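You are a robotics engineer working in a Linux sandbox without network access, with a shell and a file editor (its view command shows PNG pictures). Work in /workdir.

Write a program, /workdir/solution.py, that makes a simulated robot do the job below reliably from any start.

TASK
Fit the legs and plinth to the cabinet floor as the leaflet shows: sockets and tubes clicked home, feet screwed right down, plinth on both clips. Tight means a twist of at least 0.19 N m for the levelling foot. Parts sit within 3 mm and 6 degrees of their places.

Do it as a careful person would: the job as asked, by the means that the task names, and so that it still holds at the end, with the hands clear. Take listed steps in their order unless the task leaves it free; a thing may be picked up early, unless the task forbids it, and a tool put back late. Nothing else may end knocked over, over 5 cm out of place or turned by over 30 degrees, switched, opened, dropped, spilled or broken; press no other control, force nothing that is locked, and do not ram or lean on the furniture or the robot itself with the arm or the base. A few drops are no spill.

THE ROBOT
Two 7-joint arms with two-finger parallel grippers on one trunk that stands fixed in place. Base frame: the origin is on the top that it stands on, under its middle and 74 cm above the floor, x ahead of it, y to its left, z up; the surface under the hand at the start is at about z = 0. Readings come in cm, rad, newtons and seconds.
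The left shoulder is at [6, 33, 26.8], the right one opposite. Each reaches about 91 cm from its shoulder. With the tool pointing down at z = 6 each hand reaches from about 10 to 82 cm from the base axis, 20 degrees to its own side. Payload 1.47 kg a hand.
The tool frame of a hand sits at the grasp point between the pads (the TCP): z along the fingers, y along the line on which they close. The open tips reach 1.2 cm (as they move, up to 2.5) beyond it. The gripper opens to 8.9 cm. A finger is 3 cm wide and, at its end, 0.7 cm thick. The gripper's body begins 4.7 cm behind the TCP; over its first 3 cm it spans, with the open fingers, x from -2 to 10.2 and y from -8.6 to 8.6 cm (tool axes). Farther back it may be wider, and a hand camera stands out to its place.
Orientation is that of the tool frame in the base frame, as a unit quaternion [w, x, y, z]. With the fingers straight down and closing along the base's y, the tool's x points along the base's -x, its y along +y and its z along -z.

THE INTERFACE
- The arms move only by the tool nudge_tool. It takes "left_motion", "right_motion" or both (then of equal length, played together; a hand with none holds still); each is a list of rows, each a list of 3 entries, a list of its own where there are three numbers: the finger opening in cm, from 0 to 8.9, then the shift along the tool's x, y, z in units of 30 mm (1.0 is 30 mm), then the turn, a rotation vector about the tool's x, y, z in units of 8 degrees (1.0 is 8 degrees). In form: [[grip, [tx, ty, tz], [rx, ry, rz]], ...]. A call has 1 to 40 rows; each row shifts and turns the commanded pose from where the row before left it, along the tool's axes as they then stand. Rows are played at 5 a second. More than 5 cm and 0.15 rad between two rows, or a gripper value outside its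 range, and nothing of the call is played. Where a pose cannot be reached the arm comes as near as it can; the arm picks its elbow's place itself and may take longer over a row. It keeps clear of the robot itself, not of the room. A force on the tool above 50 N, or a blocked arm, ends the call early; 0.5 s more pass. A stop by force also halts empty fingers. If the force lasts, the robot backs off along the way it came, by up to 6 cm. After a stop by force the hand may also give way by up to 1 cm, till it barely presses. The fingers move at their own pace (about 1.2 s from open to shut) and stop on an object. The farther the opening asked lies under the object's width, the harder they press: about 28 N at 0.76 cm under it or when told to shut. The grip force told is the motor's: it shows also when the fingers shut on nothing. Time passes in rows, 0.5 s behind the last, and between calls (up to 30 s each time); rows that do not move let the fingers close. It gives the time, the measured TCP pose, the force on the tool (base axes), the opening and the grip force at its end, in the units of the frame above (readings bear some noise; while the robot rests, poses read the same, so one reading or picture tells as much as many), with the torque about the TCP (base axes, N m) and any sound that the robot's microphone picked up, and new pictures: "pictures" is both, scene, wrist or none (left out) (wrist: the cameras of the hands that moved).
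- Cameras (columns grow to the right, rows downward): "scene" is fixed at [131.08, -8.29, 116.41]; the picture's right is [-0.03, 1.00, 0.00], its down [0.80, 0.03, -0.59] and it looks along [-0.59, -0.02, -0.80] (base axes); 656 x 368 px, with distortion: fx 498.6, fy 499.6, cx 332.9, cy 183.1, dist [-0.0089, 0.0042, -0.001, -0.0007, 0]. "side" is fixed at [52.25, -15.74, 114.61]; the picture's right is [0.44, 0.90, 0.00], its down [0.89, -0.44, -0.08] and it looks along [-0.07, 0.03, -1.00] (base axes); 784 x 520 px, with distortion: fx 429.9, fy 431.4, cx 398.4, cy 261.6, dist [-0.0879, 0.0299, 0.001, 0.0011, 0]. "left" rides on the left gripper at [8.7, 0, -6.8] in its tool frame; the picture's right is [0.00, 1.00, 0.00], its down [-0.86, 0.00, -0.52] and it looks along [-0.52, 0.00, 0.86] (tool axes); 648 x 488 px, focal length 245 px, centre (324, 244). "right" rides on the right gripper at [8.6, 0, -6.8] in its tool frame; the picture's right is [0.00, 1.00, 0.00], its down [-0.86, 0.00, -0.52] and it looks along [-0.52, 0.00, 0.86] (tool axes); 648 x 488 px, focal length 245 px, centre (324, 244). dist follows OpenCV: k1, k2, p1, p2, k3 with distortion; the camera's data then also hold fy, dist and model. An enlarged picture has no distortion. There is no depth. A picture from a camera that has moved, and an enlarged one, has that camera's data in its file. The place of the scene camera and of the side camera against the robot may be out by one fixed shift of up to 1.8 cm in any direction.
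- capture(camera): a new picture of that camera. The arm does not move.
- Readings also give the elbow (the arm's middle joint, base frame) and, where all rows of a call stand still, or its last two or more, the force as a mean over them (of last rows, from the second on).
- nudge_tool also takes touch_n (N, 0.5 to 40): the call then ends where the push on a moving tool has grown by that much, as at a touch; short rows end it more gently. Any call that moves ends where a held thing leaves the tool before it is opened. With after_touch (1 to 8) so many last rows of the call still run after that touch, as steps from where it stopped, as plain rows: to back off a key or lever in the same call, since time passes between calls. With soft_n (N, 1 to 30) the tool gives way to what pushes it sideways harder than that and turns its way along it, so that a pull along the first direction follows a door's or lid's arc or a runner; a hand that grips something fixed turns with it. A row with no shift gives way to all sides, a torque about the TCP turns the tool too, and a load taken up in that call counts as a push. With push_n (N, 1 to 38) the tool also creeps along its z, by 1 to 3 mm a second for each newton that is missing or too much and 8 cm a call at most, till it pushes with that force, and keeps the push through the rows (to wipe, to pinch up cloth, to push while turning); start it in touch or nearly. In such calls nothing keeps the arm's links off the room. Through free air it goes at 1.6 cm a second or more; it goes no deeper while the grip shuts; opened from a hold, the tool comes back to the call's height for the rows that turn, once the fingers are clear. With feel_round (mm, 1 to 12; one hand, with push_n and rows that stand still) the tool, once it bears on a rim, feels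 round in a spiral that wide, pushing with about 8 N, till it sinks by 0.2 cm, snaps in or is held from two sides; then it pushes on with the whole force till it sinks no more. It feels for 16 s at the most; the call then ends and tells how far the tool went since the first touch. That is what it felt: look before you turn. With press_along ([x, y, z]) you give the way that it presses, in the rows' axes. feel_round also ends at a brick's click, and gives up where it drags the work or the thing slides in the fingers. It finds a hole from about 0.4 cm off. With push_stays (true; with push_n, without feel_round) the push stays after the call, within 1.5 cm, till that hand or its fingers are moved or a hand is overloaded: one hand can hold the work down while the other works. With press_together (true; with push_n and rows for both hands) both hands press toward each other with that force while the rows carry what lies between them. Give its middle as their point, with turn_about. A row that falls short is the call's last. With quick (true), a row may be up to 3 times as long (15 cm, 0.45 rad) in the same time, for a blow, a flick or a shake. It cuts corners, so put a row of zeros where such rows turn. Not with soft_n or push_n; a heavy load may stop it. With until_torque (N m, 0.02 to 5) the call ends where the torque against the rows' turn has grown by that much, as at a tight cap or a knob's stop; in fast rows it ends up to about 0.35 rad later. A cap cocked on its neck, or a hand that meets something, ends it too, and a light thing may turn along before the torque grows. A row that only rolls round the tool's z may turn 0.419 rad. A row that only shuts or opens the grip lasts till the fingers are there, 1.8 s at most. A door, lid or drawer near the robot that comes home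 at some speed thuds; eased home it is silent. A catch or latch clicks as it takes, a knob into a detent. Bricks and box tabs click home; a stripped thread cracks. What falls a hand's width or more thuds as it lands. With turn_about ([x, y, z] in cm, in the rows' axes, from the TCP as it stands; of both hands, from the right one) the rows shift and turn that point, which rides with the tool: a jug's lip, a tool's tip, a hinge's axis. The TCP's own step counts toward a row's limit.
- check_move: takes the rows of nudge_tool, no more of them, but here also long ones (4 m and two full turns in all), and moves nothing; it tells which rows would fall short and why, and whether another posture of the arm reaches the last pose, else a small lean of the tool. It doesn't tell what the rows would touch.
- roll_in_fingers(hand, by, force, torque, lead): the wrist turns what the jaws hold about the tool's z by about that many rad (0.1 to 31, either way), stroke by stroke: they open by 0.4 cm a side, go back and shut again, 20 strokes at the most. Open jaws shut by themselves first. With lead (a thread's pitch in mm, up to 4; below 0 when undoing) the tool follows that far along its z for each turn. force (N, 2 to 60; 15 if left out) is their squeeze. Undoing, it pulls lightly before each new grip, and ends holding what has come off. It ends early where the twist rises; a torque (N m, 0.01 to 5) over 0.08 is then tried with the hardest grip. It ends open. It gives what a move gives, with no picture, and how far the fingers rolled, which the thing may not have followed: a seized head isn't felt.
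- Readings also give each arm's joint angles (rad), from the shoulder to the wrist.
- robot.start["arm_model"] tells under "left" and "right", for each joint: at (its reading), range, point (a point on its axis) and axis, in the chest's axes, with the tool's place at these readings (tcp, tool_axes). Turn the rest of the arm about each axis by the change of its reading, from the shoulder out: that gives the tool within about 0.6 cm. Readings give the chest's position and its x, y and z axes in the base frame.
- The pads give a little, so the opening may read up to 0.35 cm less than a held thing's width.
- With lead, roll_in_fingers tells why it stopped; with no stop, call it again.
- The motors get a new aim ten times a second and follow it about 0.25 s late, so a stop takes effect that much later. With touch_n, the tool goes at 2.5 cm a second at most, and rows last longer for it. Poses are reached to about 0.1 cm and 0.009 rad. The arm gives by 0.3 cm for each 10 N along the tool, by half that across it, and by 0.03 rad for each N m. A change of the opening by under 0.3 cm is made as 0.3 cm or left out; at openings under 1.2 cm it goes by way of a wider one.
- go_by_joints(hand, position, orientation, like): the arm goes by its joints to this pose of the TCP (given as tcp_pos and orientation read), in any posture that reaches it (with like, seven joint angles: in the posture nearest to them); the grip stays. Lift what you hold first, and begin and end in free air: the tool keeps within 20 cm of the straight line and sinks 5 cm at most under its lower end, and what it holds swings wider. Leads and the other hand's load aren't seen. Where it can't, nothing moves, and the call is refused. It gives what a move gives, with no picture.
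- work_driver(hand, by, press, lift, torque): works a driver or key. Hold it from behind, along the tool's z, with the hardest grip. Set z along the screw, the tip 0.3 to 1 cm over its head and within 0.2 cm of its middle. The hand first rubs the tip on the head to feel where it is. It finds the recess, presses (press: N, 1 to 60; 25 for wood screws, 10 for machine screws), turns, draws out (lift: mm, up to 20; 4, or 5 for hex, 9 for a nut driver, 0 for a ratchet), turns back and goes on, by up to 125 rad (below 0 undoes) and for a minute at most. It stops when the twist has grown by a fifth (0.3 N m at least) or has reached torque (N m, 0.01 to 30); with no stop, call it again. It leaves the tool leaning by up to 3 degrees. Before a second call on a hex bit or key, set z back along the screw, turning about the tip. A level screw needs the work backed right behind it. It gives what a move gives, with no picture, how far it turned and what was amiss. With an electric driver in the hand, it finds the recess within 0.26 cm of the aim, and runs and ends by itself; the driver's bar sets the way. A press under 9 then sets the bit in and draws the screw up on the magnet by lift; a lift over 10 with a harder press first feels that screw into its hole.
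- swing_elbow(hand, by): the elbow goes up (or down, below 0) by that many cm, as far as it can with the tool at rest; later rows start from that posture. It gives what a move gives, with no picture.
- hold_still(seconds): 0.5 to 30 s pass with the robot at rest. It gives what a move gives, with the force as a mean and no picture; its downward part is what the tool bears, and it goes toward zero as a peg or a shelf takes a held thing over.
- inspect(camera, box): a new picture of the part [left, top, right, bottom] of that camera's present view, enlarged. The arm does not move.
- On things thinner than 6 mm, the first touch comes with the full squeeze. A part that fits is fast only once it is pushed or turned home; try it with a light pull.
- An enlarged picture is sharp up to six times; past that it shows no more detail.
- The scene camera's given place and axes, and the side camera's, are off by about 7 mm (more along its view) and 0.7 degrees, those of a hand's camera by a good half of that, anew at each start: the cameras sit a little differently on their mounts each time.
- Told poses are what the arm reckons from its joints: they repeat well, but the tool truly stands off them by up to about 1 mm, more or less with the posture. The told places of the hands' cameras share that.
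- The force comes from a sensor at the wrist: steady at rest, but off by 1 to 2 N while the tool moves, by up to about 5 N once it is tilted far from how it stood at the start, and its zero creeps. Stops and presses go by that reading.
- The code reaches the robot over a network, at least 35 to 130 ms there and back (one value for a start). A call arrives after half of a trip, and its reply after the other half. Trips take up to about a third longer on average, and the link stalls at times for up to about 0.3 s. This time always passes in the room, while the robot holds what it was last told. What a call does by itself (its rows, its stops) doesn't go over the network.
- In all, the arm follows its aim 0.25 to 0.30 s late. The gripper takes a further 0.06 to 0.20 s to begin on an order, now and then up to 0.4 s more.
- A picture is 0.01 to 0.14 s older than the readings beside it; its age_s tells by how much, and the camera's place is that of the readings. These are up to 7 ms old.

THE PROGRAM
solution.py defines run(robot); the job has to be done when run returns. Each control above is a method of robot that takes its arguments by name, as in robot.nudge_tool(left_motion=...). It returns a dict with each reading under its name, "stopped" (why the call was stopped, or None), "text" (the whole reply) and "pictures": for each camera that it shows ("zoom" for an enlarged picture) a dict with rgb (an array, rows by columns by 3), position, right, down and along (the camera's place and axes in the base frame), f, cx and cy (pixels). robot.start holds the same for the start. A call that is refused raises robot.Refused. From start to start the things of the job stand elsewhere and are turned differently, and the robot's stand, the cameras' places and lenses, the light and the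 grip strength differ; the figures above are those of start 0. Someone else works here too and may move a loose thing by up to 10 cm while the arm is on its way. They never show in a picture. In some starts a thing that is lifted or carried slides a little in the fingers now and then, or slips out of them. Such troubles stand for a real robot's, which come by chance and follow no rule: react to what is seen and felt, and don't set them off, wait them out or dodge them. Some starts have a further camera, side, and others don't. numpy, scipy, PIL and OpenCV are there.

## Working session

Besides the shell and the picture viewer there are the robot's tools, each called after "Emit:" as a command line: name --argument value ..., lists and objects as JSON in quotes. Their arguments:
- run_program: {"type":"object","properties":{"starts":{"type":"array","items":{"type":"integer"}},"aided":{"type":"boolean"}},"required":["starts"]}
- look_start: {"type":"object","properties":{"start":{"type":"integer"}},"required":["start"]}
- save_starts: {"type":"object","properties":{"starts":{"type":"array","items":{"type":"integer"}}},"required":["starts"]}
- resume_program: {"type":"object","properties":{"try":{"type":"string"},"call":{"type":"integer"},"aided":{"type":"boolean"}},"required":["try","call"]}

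Start 0 reads:
t: 0.0
left_tcp_pos: [33.34, 20.52, 34.85]
left_orientation: [-0.001, -0.001, 1.0, 0.0]
left_contact_force: [0.0, 0.0, 0.0]
left_torque: [0.0, 0.0, 0.0]
left_finger_gap: 8.88
left_grasp_force: 0.0
left_joint angles: [1.11, -0.695, -0.454, 2.22, -0.284, 1.566, -2.388]
left_elbow: [1.31, 47.6, 52.3]
right_tcp_pos: [45.62, -7.8, 24.0]
right_orientation: [0.0, 0.0, 1.0, 0.0]
right_contact_force: [0.0, 0.0, 0.0]
right_torque: [0.0, 0.0, 0.0]
right_finger_gap: 8.88
right_grasp_force: 0.1
right_joint angles: [0.466, -0.007, 0.099, 2.014, 0.0, 1.134, -2.574]
right_elbow: [10.32, -30.29, 56.08]
chest position: [-0.03, -0.02, 26.82]
chest axes: [[1.0, 0.0, 0.0], [0.0, 1.0, 0.0], [0.0, 0.0, 1.0]]
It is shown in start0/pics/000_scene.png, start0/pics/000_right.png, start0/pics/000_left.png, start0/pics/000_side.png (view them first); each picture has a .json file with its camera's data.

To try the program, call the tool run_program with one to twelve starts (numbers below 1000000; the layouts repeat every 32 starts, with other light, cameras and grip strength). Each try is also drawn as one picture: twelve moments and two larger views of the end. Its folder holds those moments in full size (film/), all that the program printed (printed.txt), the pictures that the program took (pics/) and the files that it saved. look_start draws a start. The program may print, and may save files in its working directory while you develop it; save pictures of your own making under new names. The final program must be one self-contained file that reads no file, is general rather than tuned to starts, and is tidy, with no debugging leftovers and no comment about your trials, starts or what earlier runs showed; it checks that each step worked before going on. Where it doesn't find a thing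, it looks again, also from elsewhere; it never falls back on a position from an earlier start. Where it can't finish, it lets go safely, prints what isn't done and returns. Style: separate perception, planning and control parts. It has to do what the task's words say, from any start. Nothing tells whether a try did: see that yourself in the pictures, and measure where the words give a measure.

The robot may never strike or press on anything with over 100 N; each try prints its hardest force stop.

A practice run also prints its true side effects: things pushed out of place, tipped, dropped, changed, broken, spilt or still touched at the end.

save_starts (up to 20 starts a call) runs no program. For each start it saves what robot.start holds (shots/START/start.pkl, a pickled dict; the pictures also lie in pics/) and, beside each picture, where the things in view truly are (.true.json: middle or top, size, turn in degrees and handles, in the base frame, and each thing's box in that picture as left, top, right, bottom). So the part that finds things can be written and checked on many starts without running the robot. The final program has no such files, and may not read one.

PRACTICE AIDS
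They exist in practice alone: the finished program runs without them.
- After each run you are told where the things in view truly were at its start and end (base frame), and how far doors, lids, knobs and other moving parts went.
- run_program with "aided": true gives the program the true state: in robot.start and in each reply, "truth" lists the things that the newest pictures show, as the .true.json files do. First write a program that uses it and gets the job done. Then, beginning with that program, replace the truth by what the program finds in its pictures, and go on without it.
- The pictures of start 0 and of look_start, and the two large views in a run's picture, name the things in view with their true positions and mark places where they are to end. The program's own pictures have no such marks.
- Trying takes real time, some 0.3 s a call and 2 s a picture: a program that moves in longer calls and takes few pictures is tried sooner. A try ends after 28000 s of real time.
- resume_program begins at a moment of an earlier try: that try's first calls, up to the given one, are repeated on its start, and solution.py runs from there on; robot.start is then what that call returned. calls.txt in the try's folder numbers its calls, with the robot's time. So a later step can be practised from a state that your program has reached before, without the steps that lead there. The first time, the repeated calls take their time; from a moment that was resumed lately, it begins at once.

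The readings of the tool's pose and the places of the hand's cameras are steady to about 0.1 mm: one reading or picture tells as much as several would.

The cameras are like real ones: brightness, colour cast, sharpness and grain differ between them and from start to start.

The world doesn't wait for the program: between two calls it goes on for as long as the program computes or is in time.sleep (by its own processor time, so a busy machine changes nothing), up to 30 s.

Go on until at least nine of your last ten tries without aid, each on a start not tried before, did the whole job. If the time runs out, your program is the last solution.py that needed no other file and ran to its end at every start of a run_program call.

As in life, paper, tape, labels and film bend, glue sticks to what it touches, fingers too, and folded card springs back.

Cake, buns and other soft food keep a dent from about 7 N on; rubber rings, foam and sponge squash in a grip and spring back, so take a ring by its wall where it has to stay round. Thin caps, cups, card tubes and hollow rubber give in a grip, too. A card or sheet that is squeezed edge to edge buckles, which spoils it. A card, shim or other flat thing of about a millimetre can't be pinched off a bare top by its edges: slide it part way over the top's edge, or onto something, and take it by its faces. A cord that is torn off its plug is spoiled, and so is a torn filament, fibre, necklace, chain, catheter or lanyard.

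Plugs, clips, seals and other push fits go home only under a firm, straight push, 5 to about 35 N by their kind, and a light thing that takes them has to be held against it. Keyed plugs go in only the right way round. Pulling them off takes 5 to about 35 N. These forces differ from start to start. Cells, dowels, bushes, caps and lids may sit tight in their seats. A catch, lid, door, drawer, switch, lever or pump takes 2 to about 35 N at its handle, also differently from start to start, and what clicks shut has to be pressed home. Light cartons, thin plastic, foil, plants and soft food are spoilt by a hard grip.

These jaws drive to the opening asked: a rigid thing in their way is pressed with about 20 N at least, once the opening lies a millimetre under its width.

```bash
cd /workdir; ls -laR . | head -50; cat start0/pics/*.json; nproc; free -g; python3 -V; python3 -c "import cv2,scipy,numpy;print(cv2.__version__,scipy.__version__,numpy.__version__)"
```

```text
.:
total 16
drwxr-xr-x  4 agent agent 4096 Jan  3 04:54 .
drwxr-xr-x 22 root  root  4096 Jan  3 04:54 ..
drwxr-xr-x  2 agent agent 4096 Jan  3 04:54 pics
drwxr-xr-x  3 agent agent 4096 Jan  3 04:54 start0

./pics:
total 8
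drwxr-xr-x 2 agent agent 4096 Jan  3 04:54 .
drwxr-xr-x 4 agent agent 4096 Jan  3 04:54 ..

./start0:
total 12
drwxr-xr-x 3 agent agent 4096 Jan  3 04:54 .
drwxr-xr-x 4 agent agent 4096 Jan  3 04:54 ..
drwxr-xr-x 2 agent agent 4096 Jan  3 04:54 pics

./start0/pics:
total 1792
drwxr-xr-x 2 agent agent   4096 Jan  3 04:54 .
drwxr-xr-x 3 agent agent   4096 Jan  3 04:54 ..
-rw-r--r-- 1 agent agent    192 Jan  1  1970 000_left.json
-rw-r--r-- 1 agent agent 418846 Jan  1  1970 000_left.png
-rw-r--r-- 1 agent agent    189 Jan  1  1970 000_right.json
-rw-r--r-- 1 agent agent 465712 Jan  1  1970 000_right.png
-rw-r--r-- 1 agent agent    275 Jan  1  1970 000_scene.json
-rw-r--r-- 1 agent agent 358533 Jan  1  1970 000_scene.png
-rw-r--r-- 1 agent agent    271 Jan  1  1970 000_side.json
-rw-r--r-- 1 agent agent 557527 Jan  1  1970 000_side.png
{"position": [24.65, 20.46, 41.71], "right": [-0.0016, 1.0, 0.0001], "down": [0.8567, 0.0012, 0.5158], "along": [0.5158, 0.0009, -0.8567], "f": 245.3, "cx": 324.0, "cy": 244.0, "age_s": 0.027}{"position": [36.9, -7.84, 30.82], "right": [0.0001, 1.0, -0.0002], "down": [0.8563, 0.0, 0.5165], "along": [0.5165, -0.0002, -0.8563], "f": 245.3, "cx": 324.0, "cy": 244.0, "age_s": 0.034}{"position": [131.08, -8.29, 116.41], "right": [-0.0337, 0.9994, 0.0], "down": [0.8036, 0.0271, -0.5946], "along": [-0.5942, -0.0201, -0.804], "f": 498.6, "cx": 332.9, "cy": 183.1, "fy": 499.6, "dist": [-0.0089, 0.0042, -0.001, -0.0007, 0], "model": "radial", "age_s": 0.086}{"position": [52.25, -15.74, 114.61], "right": [0.4449, 0.8956, 0.0], "down": [0.893, -0.4436, -0.0765], "along": [-0.0685, 0.034, -0.9971], "f": 429.9, "cx": 398.4, "cy": 261.6, "fy": 431.4, "dist": [-0.0879, 0.0299, 0.001, 0.0011, 0], "model": "radial", "age_s": 0.074}2
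               total        used        free      shared  buff/cache   available
Mem:               3           0           3           0           0           3
Swap:              0           0           0
Python 3.13.15
4.12.0 1.16.1 2.3.5
```

View /workdir/start0/pics/000_scene.png

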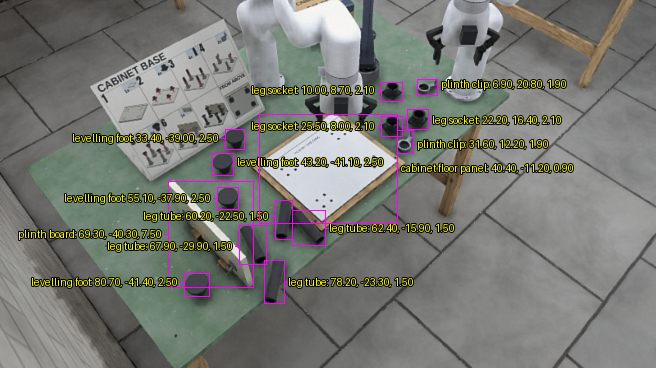

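View /workdir/start0/pics/000_side.png

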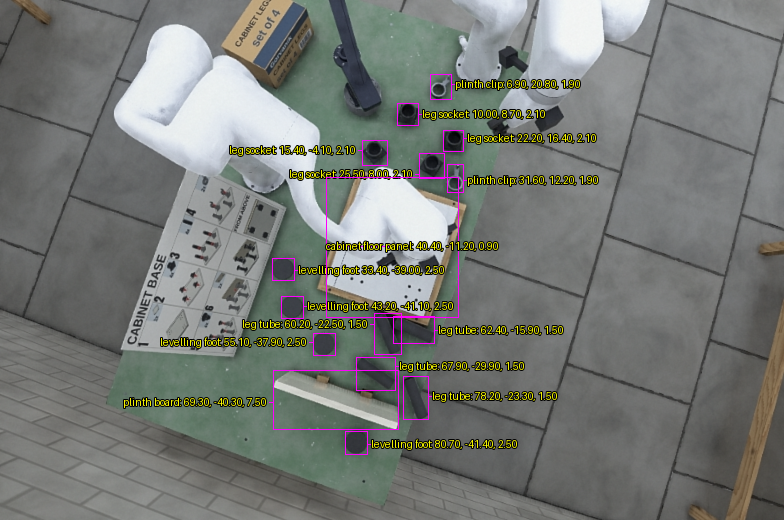

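View /workdir/start0/pics/000_right.png

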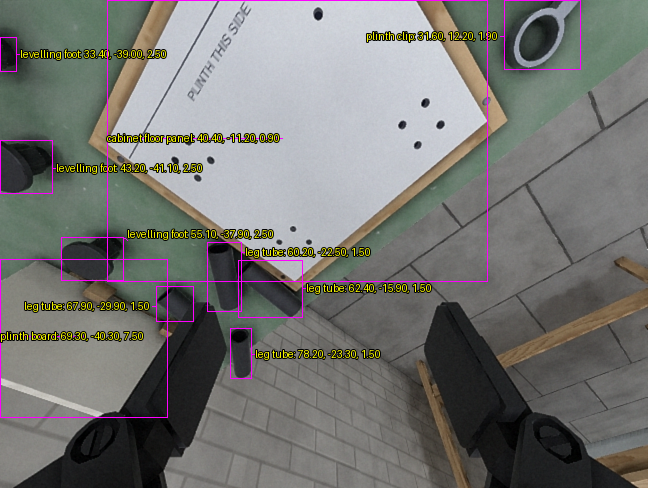

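View /workdir/start0/pics/000_left.png

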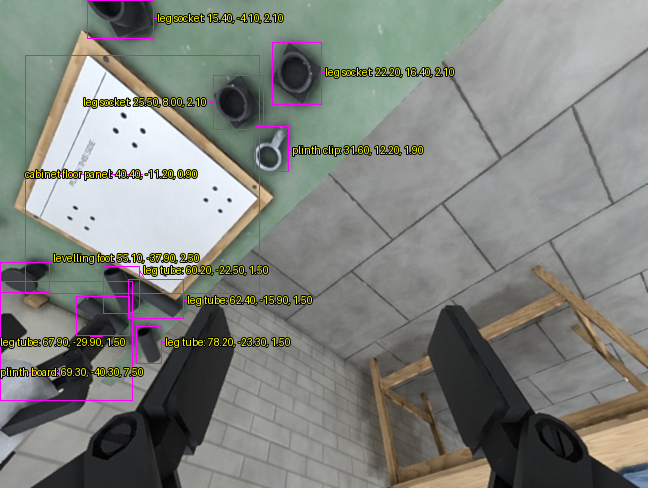

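Emit:
save_starts --starts '[0,1,2,3,4,5,6,7,8,9,10,11,12,13,14,15,16,17,18,19]'

```text
shots/0: start.pkl, pics/000_scene.true.json, pics/000_right.true.json, pics/000_left.true.json, pics/000_side.true.json
shots/1: start.pkl, pics/000_scene.true.json, pics/000_right.true.json, pics/000_left.true.json, pics/000_side.true.json
start 2: the simulator could not run this start; take another
shots/3: start.pkl, pics/000_scene.true.json, pics/000_right.true.json, pics/000_left.true.json, pics/000_side.true.json
shots/4: start.pkl, pics/000_scene.true.json, pics/000_right.true.json, pics/000_left.true.json, pics/000_side.true.json
shots/5: start.pkl, pics/000_scene.true.json, pics/000_right.true.json, pics/000_left.true.json, pics/000_side.true.json
shots/6: start.pkl, pics/000_scene.true.json, pics/000_right.true.json, pics/000_left.true.json, pics/000_side.true.json
shots/7: start.pkl, pics/000_scene.true.json, pics/000_right.true.json, pics/000_left.true.json, pics/000_side.true.json
shots/8: start.pkl, pics/000_scene.true.json, pics/000_right.true.json, pics/000_left.true.json, pics/000_side.true.json
shots/9: start.pkl, pics/000_scene.true.json, pics/000_right.true.json, pics/000_left.true.json, pics/000_side.true.json
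shots/10: start.pkl, pics/000_scene.true.json, pics/000_right.true.json, pics/000_left.true.json, pics/000_side.true.json
shots/11: start.pkl, pics/000_scene.true.json, pics/000_right.true.json, pics/000_left.true.json, pics/000_side.true.json
shots/12: start.pkl, pics/000_scene.true.json, pics/000_right.true.json, pics/000_left.true.json, pics/000_side.true.json
shots/13: start.pkl, pics/000_scene.true.json, pics/000_right.true.json, pics/000_left.true.json, pics/000_side.true.json
shots/14: start.pkl, pics/000_scene.true.json, pics/000_right.true.json, pics/000_left.true.json, pics/000_side.true.json
shots/15: start.pkl, pics/000_scene.true.json, pics/000_right.true.json, pics/000_left.true.json, pics/000_side.true.json
shots/16: start.pkl, pics/000_scene.true.json, pics/000_right.true.json, pics/000_left.true.json, pics/000_side.true.json
shots/17: start.pkl, pics/000_scene.true.json, pics/000_right.true.json, pics/000_left.true.json, pics/000_side.true.json
shots/18: start.pkl, pics/000_scene.true.json, pics/000_right.true.json, pics/000_left.true.json, pics/000_side.true.json
shots/19: start.pkl, pics/000_scene.true.json, pics/000_right.true.json, pics/000_left.true.json, pics/000_side.true.json
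```

```bash
cd /workdir; cat > solution.py <<'E'
import numpy as np
from PIL import Image
def run(robot):
    print(robot.start.keys())
    print(robot.start['text'])
    print(robot.start['arm_model'])
    print([m for m in dir(robot) if not m.startswith('_')])
    for i,(cam,box) in enumerate([('scene',[85,15,275,185]),('scene',[90,60,170,130]),('scene',[150,30,240,110]),('scene',[120,110,200,180]),('scene',[180,70,270,150]),('side',[115,165,290,360])]):
        r=robot.inspect(camera=cam,box=box)
        print(r['text'], {k:(v.shape if k=='rgb' else v) for k,v in r['pictures']['zoom'].items()})
        Image.fromarray(r['pictures']['zoom']['rgb']).save('leaf%d.png'%i)
E
```

```text
(no output)
```

Emit:
run_program --starts '[0]' --aided true

```text
start 0: the program ran to its end; ended at 1 s after 6 calls; force stops 0; side effects: none; picture: runs/002_start0/film.png
truly, at the start (base frame, cm): plinth clip middle [31.6, 12.2, 1.9], turned 56.0 degrees; plinth clip middle [6.9, 20.8, 1.9], turned 22.0 degrees; plinth board middle [69.3, -40.3, 7.5], turned 45.0 degrees; leg socket middle [25.5, 8.0, 2.1], turned 120.0 degrees; leg tube middle [62.4, -15.9, 1.5], turned -58.0 degrees; levelling foot middle [55.1, -37.9, 2.5], turned -31.0 degrees; leg socket middle [22.2, 16.4, 2.1], turned 148.0 degrees; leg tube middle [78.2, -23.3, 1.5], turned 26.0 degrees; levelling foot middle [43.2, -41.1, 2.5], turned -39.0 degrees; leg socket middle [15.4, -4.1, 2.1], turned -165.0 degrees; leg tube middle [60.2, -22.5, 1.5], turned -3.0 degrees; levelling foot middle [33.4, -39.0, 2.5], turned -162.0 degrees; leg socket middle [10.0, 8.7, 2.1], turned -42.0 degrees; leg tube middle [67.9, -29.9, 1.5], turned 29.0 degrees; levelling foot middle [80.7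, -41.4, 2.5], turned -132.0 degrees; cabinet floor panel middle [40.4, -11.2, 0.9], turned 135.0 degrees
truly, at the end (base frame, cm): plinth clip middle [31.6, 12.2, 1.9], turned 56.0 degrees; plinth clip middle [6.9, 20.8, 1.9], turned 22.0 degrees; plinth board middle [69.3, -40.3, 7.5], turned 45.0 degrees; leg socket middle [25.5, 8.0, 2.1], turned 120.0 degrees; leg tube middle [62.4, -15.9, 1.5], turned -58.0 degrees; levelling foot middle [55.1, -37.9, 2.5], turned -31.0 degrees; leg socket middle [22.2, 16.4, 2.1], turned 148.0 degrees; leg tube middle [78.2, -23.3, 1.5], turned 26.0 degrees; levelling foot middle [43.2, -41.1, 2.5], turned -39.0 degrees; leg socket middle [15.4, -4.1, 2.1], turned -165.0 degrees; leg tube middle [60.2, -22.5, 1.5], turned -3.0 degrees; levelling foot middle [33.4, -39.0, 2.5], turned -162.0 degrees; leg socket middle [10.0, 8.7, 2.1], turned -42.0 degrees; leg tube middle [67.9, -29.9, 1.5], turned 29.0 degrees; levelling foot middle [80.7, -41.4, 2.5], turned -132.0 degrees; cabinet floor panel middle [40.4, -11.2, 0.9], turned 135.0 degrees
5433], [-2.02458, 2.05949], [-3.05433, 3.05433], [-0.05236, 3.15905], [-3.05433, 3.05433], [-1.65806, 3.10669], [-3.05433, 3.05433]], 'point': [[6.0, -33.0, 0.0], [6.0, -33.0, 0.0], [5.82, -33.09, 29.3], [10.25, -30.27, 29.34], [39.22, -11.87, 21.89], [39.22, -11.87, 21.89], [45.63, -7.8, 12.18]], 'axis': [[0.0, 0.0, 1.0], [-0.4499, 0.8931, 0.0], [-0.0061, -0.0031, 1.0], [-0.5364, 0.844, -0.0007], [0.765, 0.4859, -0.4227], [-0.5362, 0.8441, -0.0001], [-0.0005, -0.0004, -1.0]], 'slides': [False, False, False, False, False, False, False], 'tcp': [45.62, -7.81, -2.8], 'tool_axes': [[-1.0, 0.0006, 0.0005], [0.0006, 1.0, -0.0004], [-0.0005, -0.0004, -1.0]]}}
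['Refused', 'start']
2.20 times; it has an f, cx and cy of its own {'position': array([131.08,  -8.29, 116.41]), 'right': array([-0.0337,  0.9994,  0.    ]), 'down': array([ 0.8036,  0.0271, -0.5946]), 'along': array([-0.5942, -0.0201, -0.804 ]), 'f': 1095.0, 'cx': 663.9, 'cy': 368.4, 'age_s': 0.089, 'rgb': (373, 656, 3)}
5.33 times; it has an f, cx and cy of its own {'position': array([131.08,  -8.29, 116.41]), 'right': array([-0.0337,  0.9994,  0.    ]), 'down': array([ 0.8036,  0.0271, -0.5946]), 'along': array([-0.5942, -0.0201, -0.804 ]), 'f': 2657.8, 'cx': 1410.2, 'cy': 654.9, 'age_s': 0.116, 'rgb': (373, 656, 3)}
4.67 times; it has an f, cx and cy of its own {'position': array([131.08,  -8.29, 116.41]), 'right': array([-0.0337,  0.9994,  0.    ]), 'down': array([ 0.8036,  0.0271, -0.5946]), 'along': array([-0.5942, -0.0201, -0.804 ]), 'f': 2329.7, 'cx': 972.4, 'cy': 713.7, 'age_s': 0.076, 'rgb': (373, 656, 3)}
5.34 times; it has an f, cx and cy of its own {'position': array([131.08,  -8.29, 116.41]), 'right': array([-0.0337,  0.9994,  0.    ]), 'down': array([ 0.8036,  0.0271, -0.5946]), 'along': array([-0.5942, -0.0201, -0.804 ]), 'f': 2660.9, 'cx': 1251.0, 'cy': 389.2, 'age_s': 0.112, 'rgb': (373, 656, 3)}
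4.67 times; it has an f, cx and cy of its own {'position': array([131.08,  -8.29, 116.41]), 'right': array([-0.0337,  0.9994,  0.    ]), 'down': array([ 0.8036,  0.0271, -0.5946]), 'along': array([-0.5942, -0.0201, -0.804 ]), 'f': 2329.7, 'cx': 832.2, 'cy': 527.2, 'age_s': 0.082, 'rgb': (373, 656, 3)}
2.57 times; it has an f, cx and cy of its own {'position': array([ 52.25, -15.74, 114.61]), 'right': array([0.4449, 0.8956, 0.    ]), 'down': array([ 0.893 , -0.4436, -0.0765]), 'along': array([-0.0685,  0.034 , -0.9971]), 'f': 1106.1, 'cx': 912.4, 'cy': 258.5, 'age_s': 0.107, 'rgb': (521, 784, 3)}
```

```bash
cd /workdir; ls -R runs/002_start0; cat runs/002_start0/printed.txt | head -40; cat shots/0/pics/000_side.true.json; for i in shots/*; do ls $i/pics | tr '\n' ' '; echo; done | head -3
```

```text
runs/002_start0:
calls.txt
film
film.png
leaf0.png
leaf1.png
leaf2.png
leaf3.png
leaf4.png
leaf5.png
pics
printed.txt
solution.py

runs/002_start0/film:
00_0s.png
01_0s.png
02_0s.png
03_0s.png
04_0s.png
05_0s.png
06_1s.png
07_1s.png
08_1s.png
09_1s.png
10_1s.png
11_1s.png

runs/002_start0/pics:
000_left.json
000_left.png
000_right.json
000_right.png
000_scene.json
000_scene.png
000_side.json
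000_side.png
001_zoom.json
001_zoom.png
002_zoom.json
002_zoom.png
003_zoom.json
003_zoom.png
004_zoom.json
004_zoom.png
005_zoom.json
005_zoom.png
006_zoom.json
006_zoom.png
dict_keys(['stopped', 'text', 't', 'left_tcp_pos', 'left_orientation', 'left_contact_force', 'left_torque', 'left_finger_gap', 'left_grasp_force', 'left_joint angles', 'left_elbow', 'right_tcp_pos', 'right_orientation', 'right_contact_force', 'right_torque', 'right_finger_gap', 'right_grasp_force', 'right_joint angles', 'right_elbow', 'chest position', 'chest axes', 'truth', 'pictures', 'arm_model'])
t: 0.0
left_tcp_pos: [33.34, 20.52, 34.85]
left_orientation: [-0.001, -0.001, 1.0, 0.0]
left_contact_force: [0.0, 0.0, 0.0]
left_torque: [0.0, 0.0, 0.0]
left_finger_gap: 8.88
left_grasp_force: 0.0
left_joint angles: [1.11, -0.695, -0.454, 2.22, -0.284, 1.566, -2.388]
left_elbow: [1.31, 47.6, 52.3]
right_tcp_pos: [45.62, -7.8, 24.0]
right_orientation: [0.0, 0.0, 1.0, 0.0]
right_contact_force: [0.0, 0.0, 0.0]
right_torque: [0.0, 0.0, 0.0]
right_finger_gap: 8.88
right_grasp_force: 0.1
right_joint angles: [0.466, -0.007, 0.099, 2.014, 0.0, 1.134, -2.574]
right_elbow: [10.32, -30.29, 56.08]
chest position: [-0.03, -0.02, 26.82]
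chest axes: [[1.0, 0.0, 0.0], [0.0, 1.0, 0.0], [0.0, 0.0, 1.0]]
{'left': {'at': [1.10985, -0.69534, -0.45396, 2.22058, -0.28397, 1.56539, -2.38726], 'range': [[-3.05433, 3.05433], [-2.02458, 2.05949], [-3.05433, 3.05433], [-0.05236, 3.15905], [-3.05433, 3.05433], [-1.65806, 3.10669], [-3.05433, 3.05433]], 'point': [[6.0, 33.0, 0.0], [6.0, 33.0, 0.0], [-2.35, 49.81, 22.5], [1.32, 47.59, 25.52], [27.83, 25.73, 32.75], [27.83, 25.73, 32.75], [33.37, 20.53, 23.04]], 'axis': [[0.0, 0.0, -1.0], [0.8956, 0.4448, 0.0], [0.285, -0.5738, -0.7678], [0.6551, 0.7013, -0.281], [-0.7295, 0.6839, 0.0062], [0.6839, 0.7295, -0.0009], [0.0012, 0.0002, 1.0]], 'slides': [False, False, False, False, False, False, False], 'tcp': [33.35, 20.52, 8.06], 'tool_axes': [[-1.0, -0.0011, 0.0012], [-0.0011, 1.0, -0.0002], [-0.0012, -0.0002, -1.0]]}, 'right': {'at': [0.4667, -0.00681, 0.09948, 2.01394, 0.00052, 1.13499, -2.57506], 'range': [[-3.05433, 3.05433], [-2.02458, 2.05949], [-3.05433, 3.05433], [-0.05236, 3.15905], [-3.05433, 3.05433], [-1.65806, 3.10669], [-3.05433, 3.05433]], 'point': [[6.0, -33.0, 0.0], [6.0, -33.0, 0.0], [5.82, -33.09, 29.3], [10.25, -30.27, 29.34], [39.22, -11.87, 21.89], [39.22, -11.87, 21.89], [45.63, -7.8, 12.18]], 'axis': [[0.0, 0.0, 1.0], [-0.4499, 0.8931, 0.0], [-0.0061, -0.0031, 1.0], [-0.5364, 0.844, -0.0007], [0.765, 0.4859, -0.4227], [-0.5362, 0.8441, -0.0001], [-0.0005, -0.0004, -1.0]], 'slides': [False, False, False, False, False, False, False], 'tcp': [45.62, -7.81, -2.8], 'tool_axes': [[-1.0, 0.0006, 0.0005], [0.0006, 1.0, -0.0004], [-0.0005, -0.0004, -1.0]]}}
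['Refused', 'start']
2.20 times; it has an f, cx and cy of its own {'position': array([131.08,  -8.29, 116.41]), 'right': array([-0.0337,  0.9994,  0.    ]), 'down': array([ 0.8036,  0.0271, -0.5946]), 'along': array([-0.5942, -0.0201, -0.804 ]), 'f': 1095.0, 'cx': 663.9, 'cy': 368.4, 'age_s': 0.089, 'rgb': (373, 656, 3)}
5.33 times; it has an f, cx and cy of its own {'position': array([131.08,  -8.29, 116.41]), 'right': array([-0.0337,  0.9994,  0.    ]), 'down': array([ 0.8036,  0.0271, -0.5946]), 'along': array([-0.5942, -0.0201, -0.804 ]), 'f': 2657.8, 'cx': 1410.2, 'cy': 654.9, 'age_s': 0.116, 'rgb': (373, 656, 3)}
4.67 times; it has an f, cx and cy of its own {'position': array([131.08,  -8.29, 116.41]), 'right': array([-0.0337,  0.9994,  0.    ]), 'down': array([ 0.8036,  0.0271, -0.5946]), 'along': array([-0.5942, -0.0201, -0.804 ]), 'f': 2329.7, 'cx': 972.4, 'cy': 713.7, 'age_s': 0.076, 'rgb': (373, 656, 3)}
5.34 times; it has an f, cx and cy of its own {'position': array([131.08,  -8.29, 116.41]), 'right': array([-0.0337,  0.9994,  0.    ]), 'down': array([ 0.8036,  0.0271, -0.5946]), 'along': array([-0.5942, -0.0201, -0.804 ]), 'f': 2660.9, 'cx': 1251.0, 'cy': 389.2, 'age_s': 0.112, 'rgb': (373, 656, 3)}
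4.67 times; it has an f, cx and cy of its own {'position': array([131.08,  -8.29, 116.41]), 'right': array([-0.0337,  0.9994,  0.    ]), 'down': array([ 0.8036,  0.0271, -0.5946]), 'along': array([-0.5942, -0.0201, -0.804 ]), 'f': 2329.7, 'cx': 832.2, 'cy': 527.2, 'age_s': 0.082, 'rgb': (373, 656, 3)}
2.57 times; it has an f, cx and cy of its own {'position': array([ 52.25, -15.74, 114.61]), 'right': array([0.4449, 0.8956, 0.    ]), 'down': array([ 0.893 , -0.4436, -0.0765]), 'along': array([-0.0685,  0.034 , -0.9971]), 'f': 1106.1, 'cx': 912.4, 'cy': 258.5, 'age_s': 0.107, 'rgb': (521, 784, 3)}
{"time_s": 0.0, "things": [{"name": "plinth clip", "centre": [31.6, 12.2, 1.9], "size": [4.0, 6.8, 3.8], "yaw": 56.0, "tilt": 0, "foot_top_z": [0.0, 3.8], "box": [447, 164, 463, 192]}, {"name": "plinth clip", "centre": [6.9, 20.8, 1.9], "size": [4.0, 6.8, 3.8], "yaw": 22.0, "tilt": 0, "foot_top_z": [0.0, 3.8], "box": [430, 74, 451, 99]}, {"name": "plinth board", "centre": [69.3, -40.3, 7.5], "size": [29.8, 3.5, 14.2], "yaw": 45.0, "tilt": 0, "foot_top_z": [0.4, 14.6], "box": [273, 370, 398, 429]}, {"name": "leg socket", "centre": [25.5, 8.0, 2.1], "size": [5.0, 5.0, 4.1], "yaw": 120.0, "tilt": 0, "foot_top_z": [0.0, 4.1], "box": [419, 153, 444, 178]}, {"name": "leg tube", "centre": [62.4, -15.9, 1.5], "size": [3.1, 3.1, 10.4], "yaw": -58.0, "tilt": 90, "foot_top_z": [0.0, 3.1], "box": [393, 316, 434, 343]}, {"name": "levelling foot", "centre": [55.1, -37.9, 2.5], "size": [5.6, 5.6, 4.9], "yaw": -31.0, "tilt": 0, "foot_top_z": [0.0, 4.9], "box": [313, 333, 335, 355]}, {"name": "leg socket", "centre": [22.2, 16.4, 2.1], "size": [5.0, 5.0, 4.1], "yaw": 148.0, "tilt": 0, "foot_top_z": [0.0, 4.1], "box": [443, 130, 463, 151]}, {"name": "leg tube", "centre": [78.2, -23.3, 1.5], "size":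 [3.1, 3.1, 10.4], "yaw": 26.0, "tilt": 90, "foot_top_z": [0.0, 3.1], "box": [403, 376, 428, 419]}, {"name": "levelling foot", "centre": [43.2, -41.1, 2.5], "size": [5.6, 5.6, 4.9], "yaw": -39.0, "tilt": 0, "foot_top_z": [0.0, 4.9], "box": [281, 296, 303, 318]}, {"name": "leg socket", "centre": [15.4, -4.1, 2.1], "size": [5.0, 5.0, 4.1], "yaw": -165.0, "tilt": 0, "foot_top_z": [0.0, 4.1], "box": [362, 140, 387, 165]}, {"name": "leg tube", "centre": [60.2, -22.5, 1.5], "size": [3.1, 3.1, 10.4], "yaw": -3.0, "tilt": 90, "foot_top_z": [0.0, 3.1], "box": [374, 313, 401, 354]}, {"name": "levelling foot", "centre": [33.4, -39.0, 2.5], "size": [5.6, 5.6, 4.9], "yaw": -162.0, "tilt": 0, "foot_top_z": [0.0, 4.9], "box": [272, 258, 294, 280]}, {"name": "leg socket", "centre": [10.0, 8.7, 2.1], "size": [5.0, 5.0, 4.1], "yaw": -42.0, "tilt": 0, "foot_top_z": [0.0, 4.1], "box": [397, 103, 418, 125]}, {"name": "leg tube", "centre": [67.9, -29.9, 1.5], "size": [3.1, 3.1, 10.4], "yaw": 29.0, "tilt": 90, "foot_top_z": [0.0, 3.1], "box": [356, 357, 395, 390]}, {"name": "levelling foot", "centre": [80.7, -41.4, 2.5], "size": [5.6, 5.6, 4.9], "yaw": -132.0, "tilt": 0, "foot_top_z": [0.0, 4.9], "box": [345, 431, 367, 454]}, {"name": "cabinet floor panel", "centre": [40.4, -11.2, 0.9], "size": [30.0, 27.0, 1.8], "yaw": 135.0, "tilt": 0, "foot_top_z": [0.0, 1.8], "box": [326, 177, 458, 317]}]}000_left.json 000_left.png 000_left.true.json 000_right.json 000_right.png 000_right.true.json 000_scene.json 000_scene.png 000_scene.true.json 000_side.json 000_side.png 000_side.true.json 
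000_left.json 000_left.png 000_left.true.json 000_right.json 000_right.png 000_right.true.json 000_scene.json 000_scene.png 000_scene.true.json 000_side.json 000_side.png 000_side.true.json 
000_left.json 000_left.png 000_left.true.json 000_right.json 000_right.png 000_right.true.json 000_scene.json 000_scene.png 000_scene.true.json 000_side.json 000_side.png 000_side.true.json 
```

View /workdir/runs/002_start0/leaf0.png

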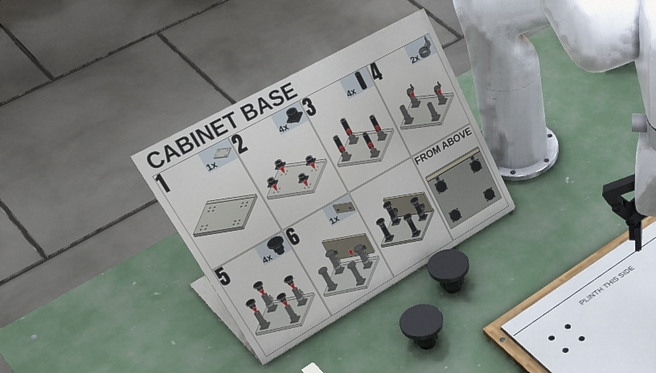

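```bash
cd /workdir; mkdir -p tmp; cat > mont.py <<'E'
import sys,cv2,numpy as np
def mont(files,out,cols=2,scale=1.0,label=True):
    ims=[cv2.imread(f) if isinstance(f,str) else f for f in files]
    ims=[cv2.resize(i,None,fx=scale,fy=scale,interpolation=cv2.INTER_CUBIC if scale>1 else cv2.INTER_AREA) for i in ims]
    h=max(i.shape[0] for i in ims);w=max(i.shape[1] for i in ims)
    rows=(len(ims)+cols-1)//cols
    M=np.zeros((rows*h,cols*w,3),np.uint8)
    for k,i in enumerate(ims):
        if label and isinstance(files[k],str): cv2.putText(i,files[k][-34:],(3,12),0,0.45,(0,255,255),1)
        M[k//cols*h:k//cols*h+i.shape[0],k%cols*w:k%cols*w+i.shape[1]]=i
    cv2.imwrite(out,M)
if __name__=='__main__':
    mont(sys.argv[4:],sys.argv[1],int(sys.argv[2]),float(sys.argv[3]))
E
python3 mont.py tmp/m.png 2 1.3 runs/002_start0/leaf[1-4].png
```

```text
(no output)
```

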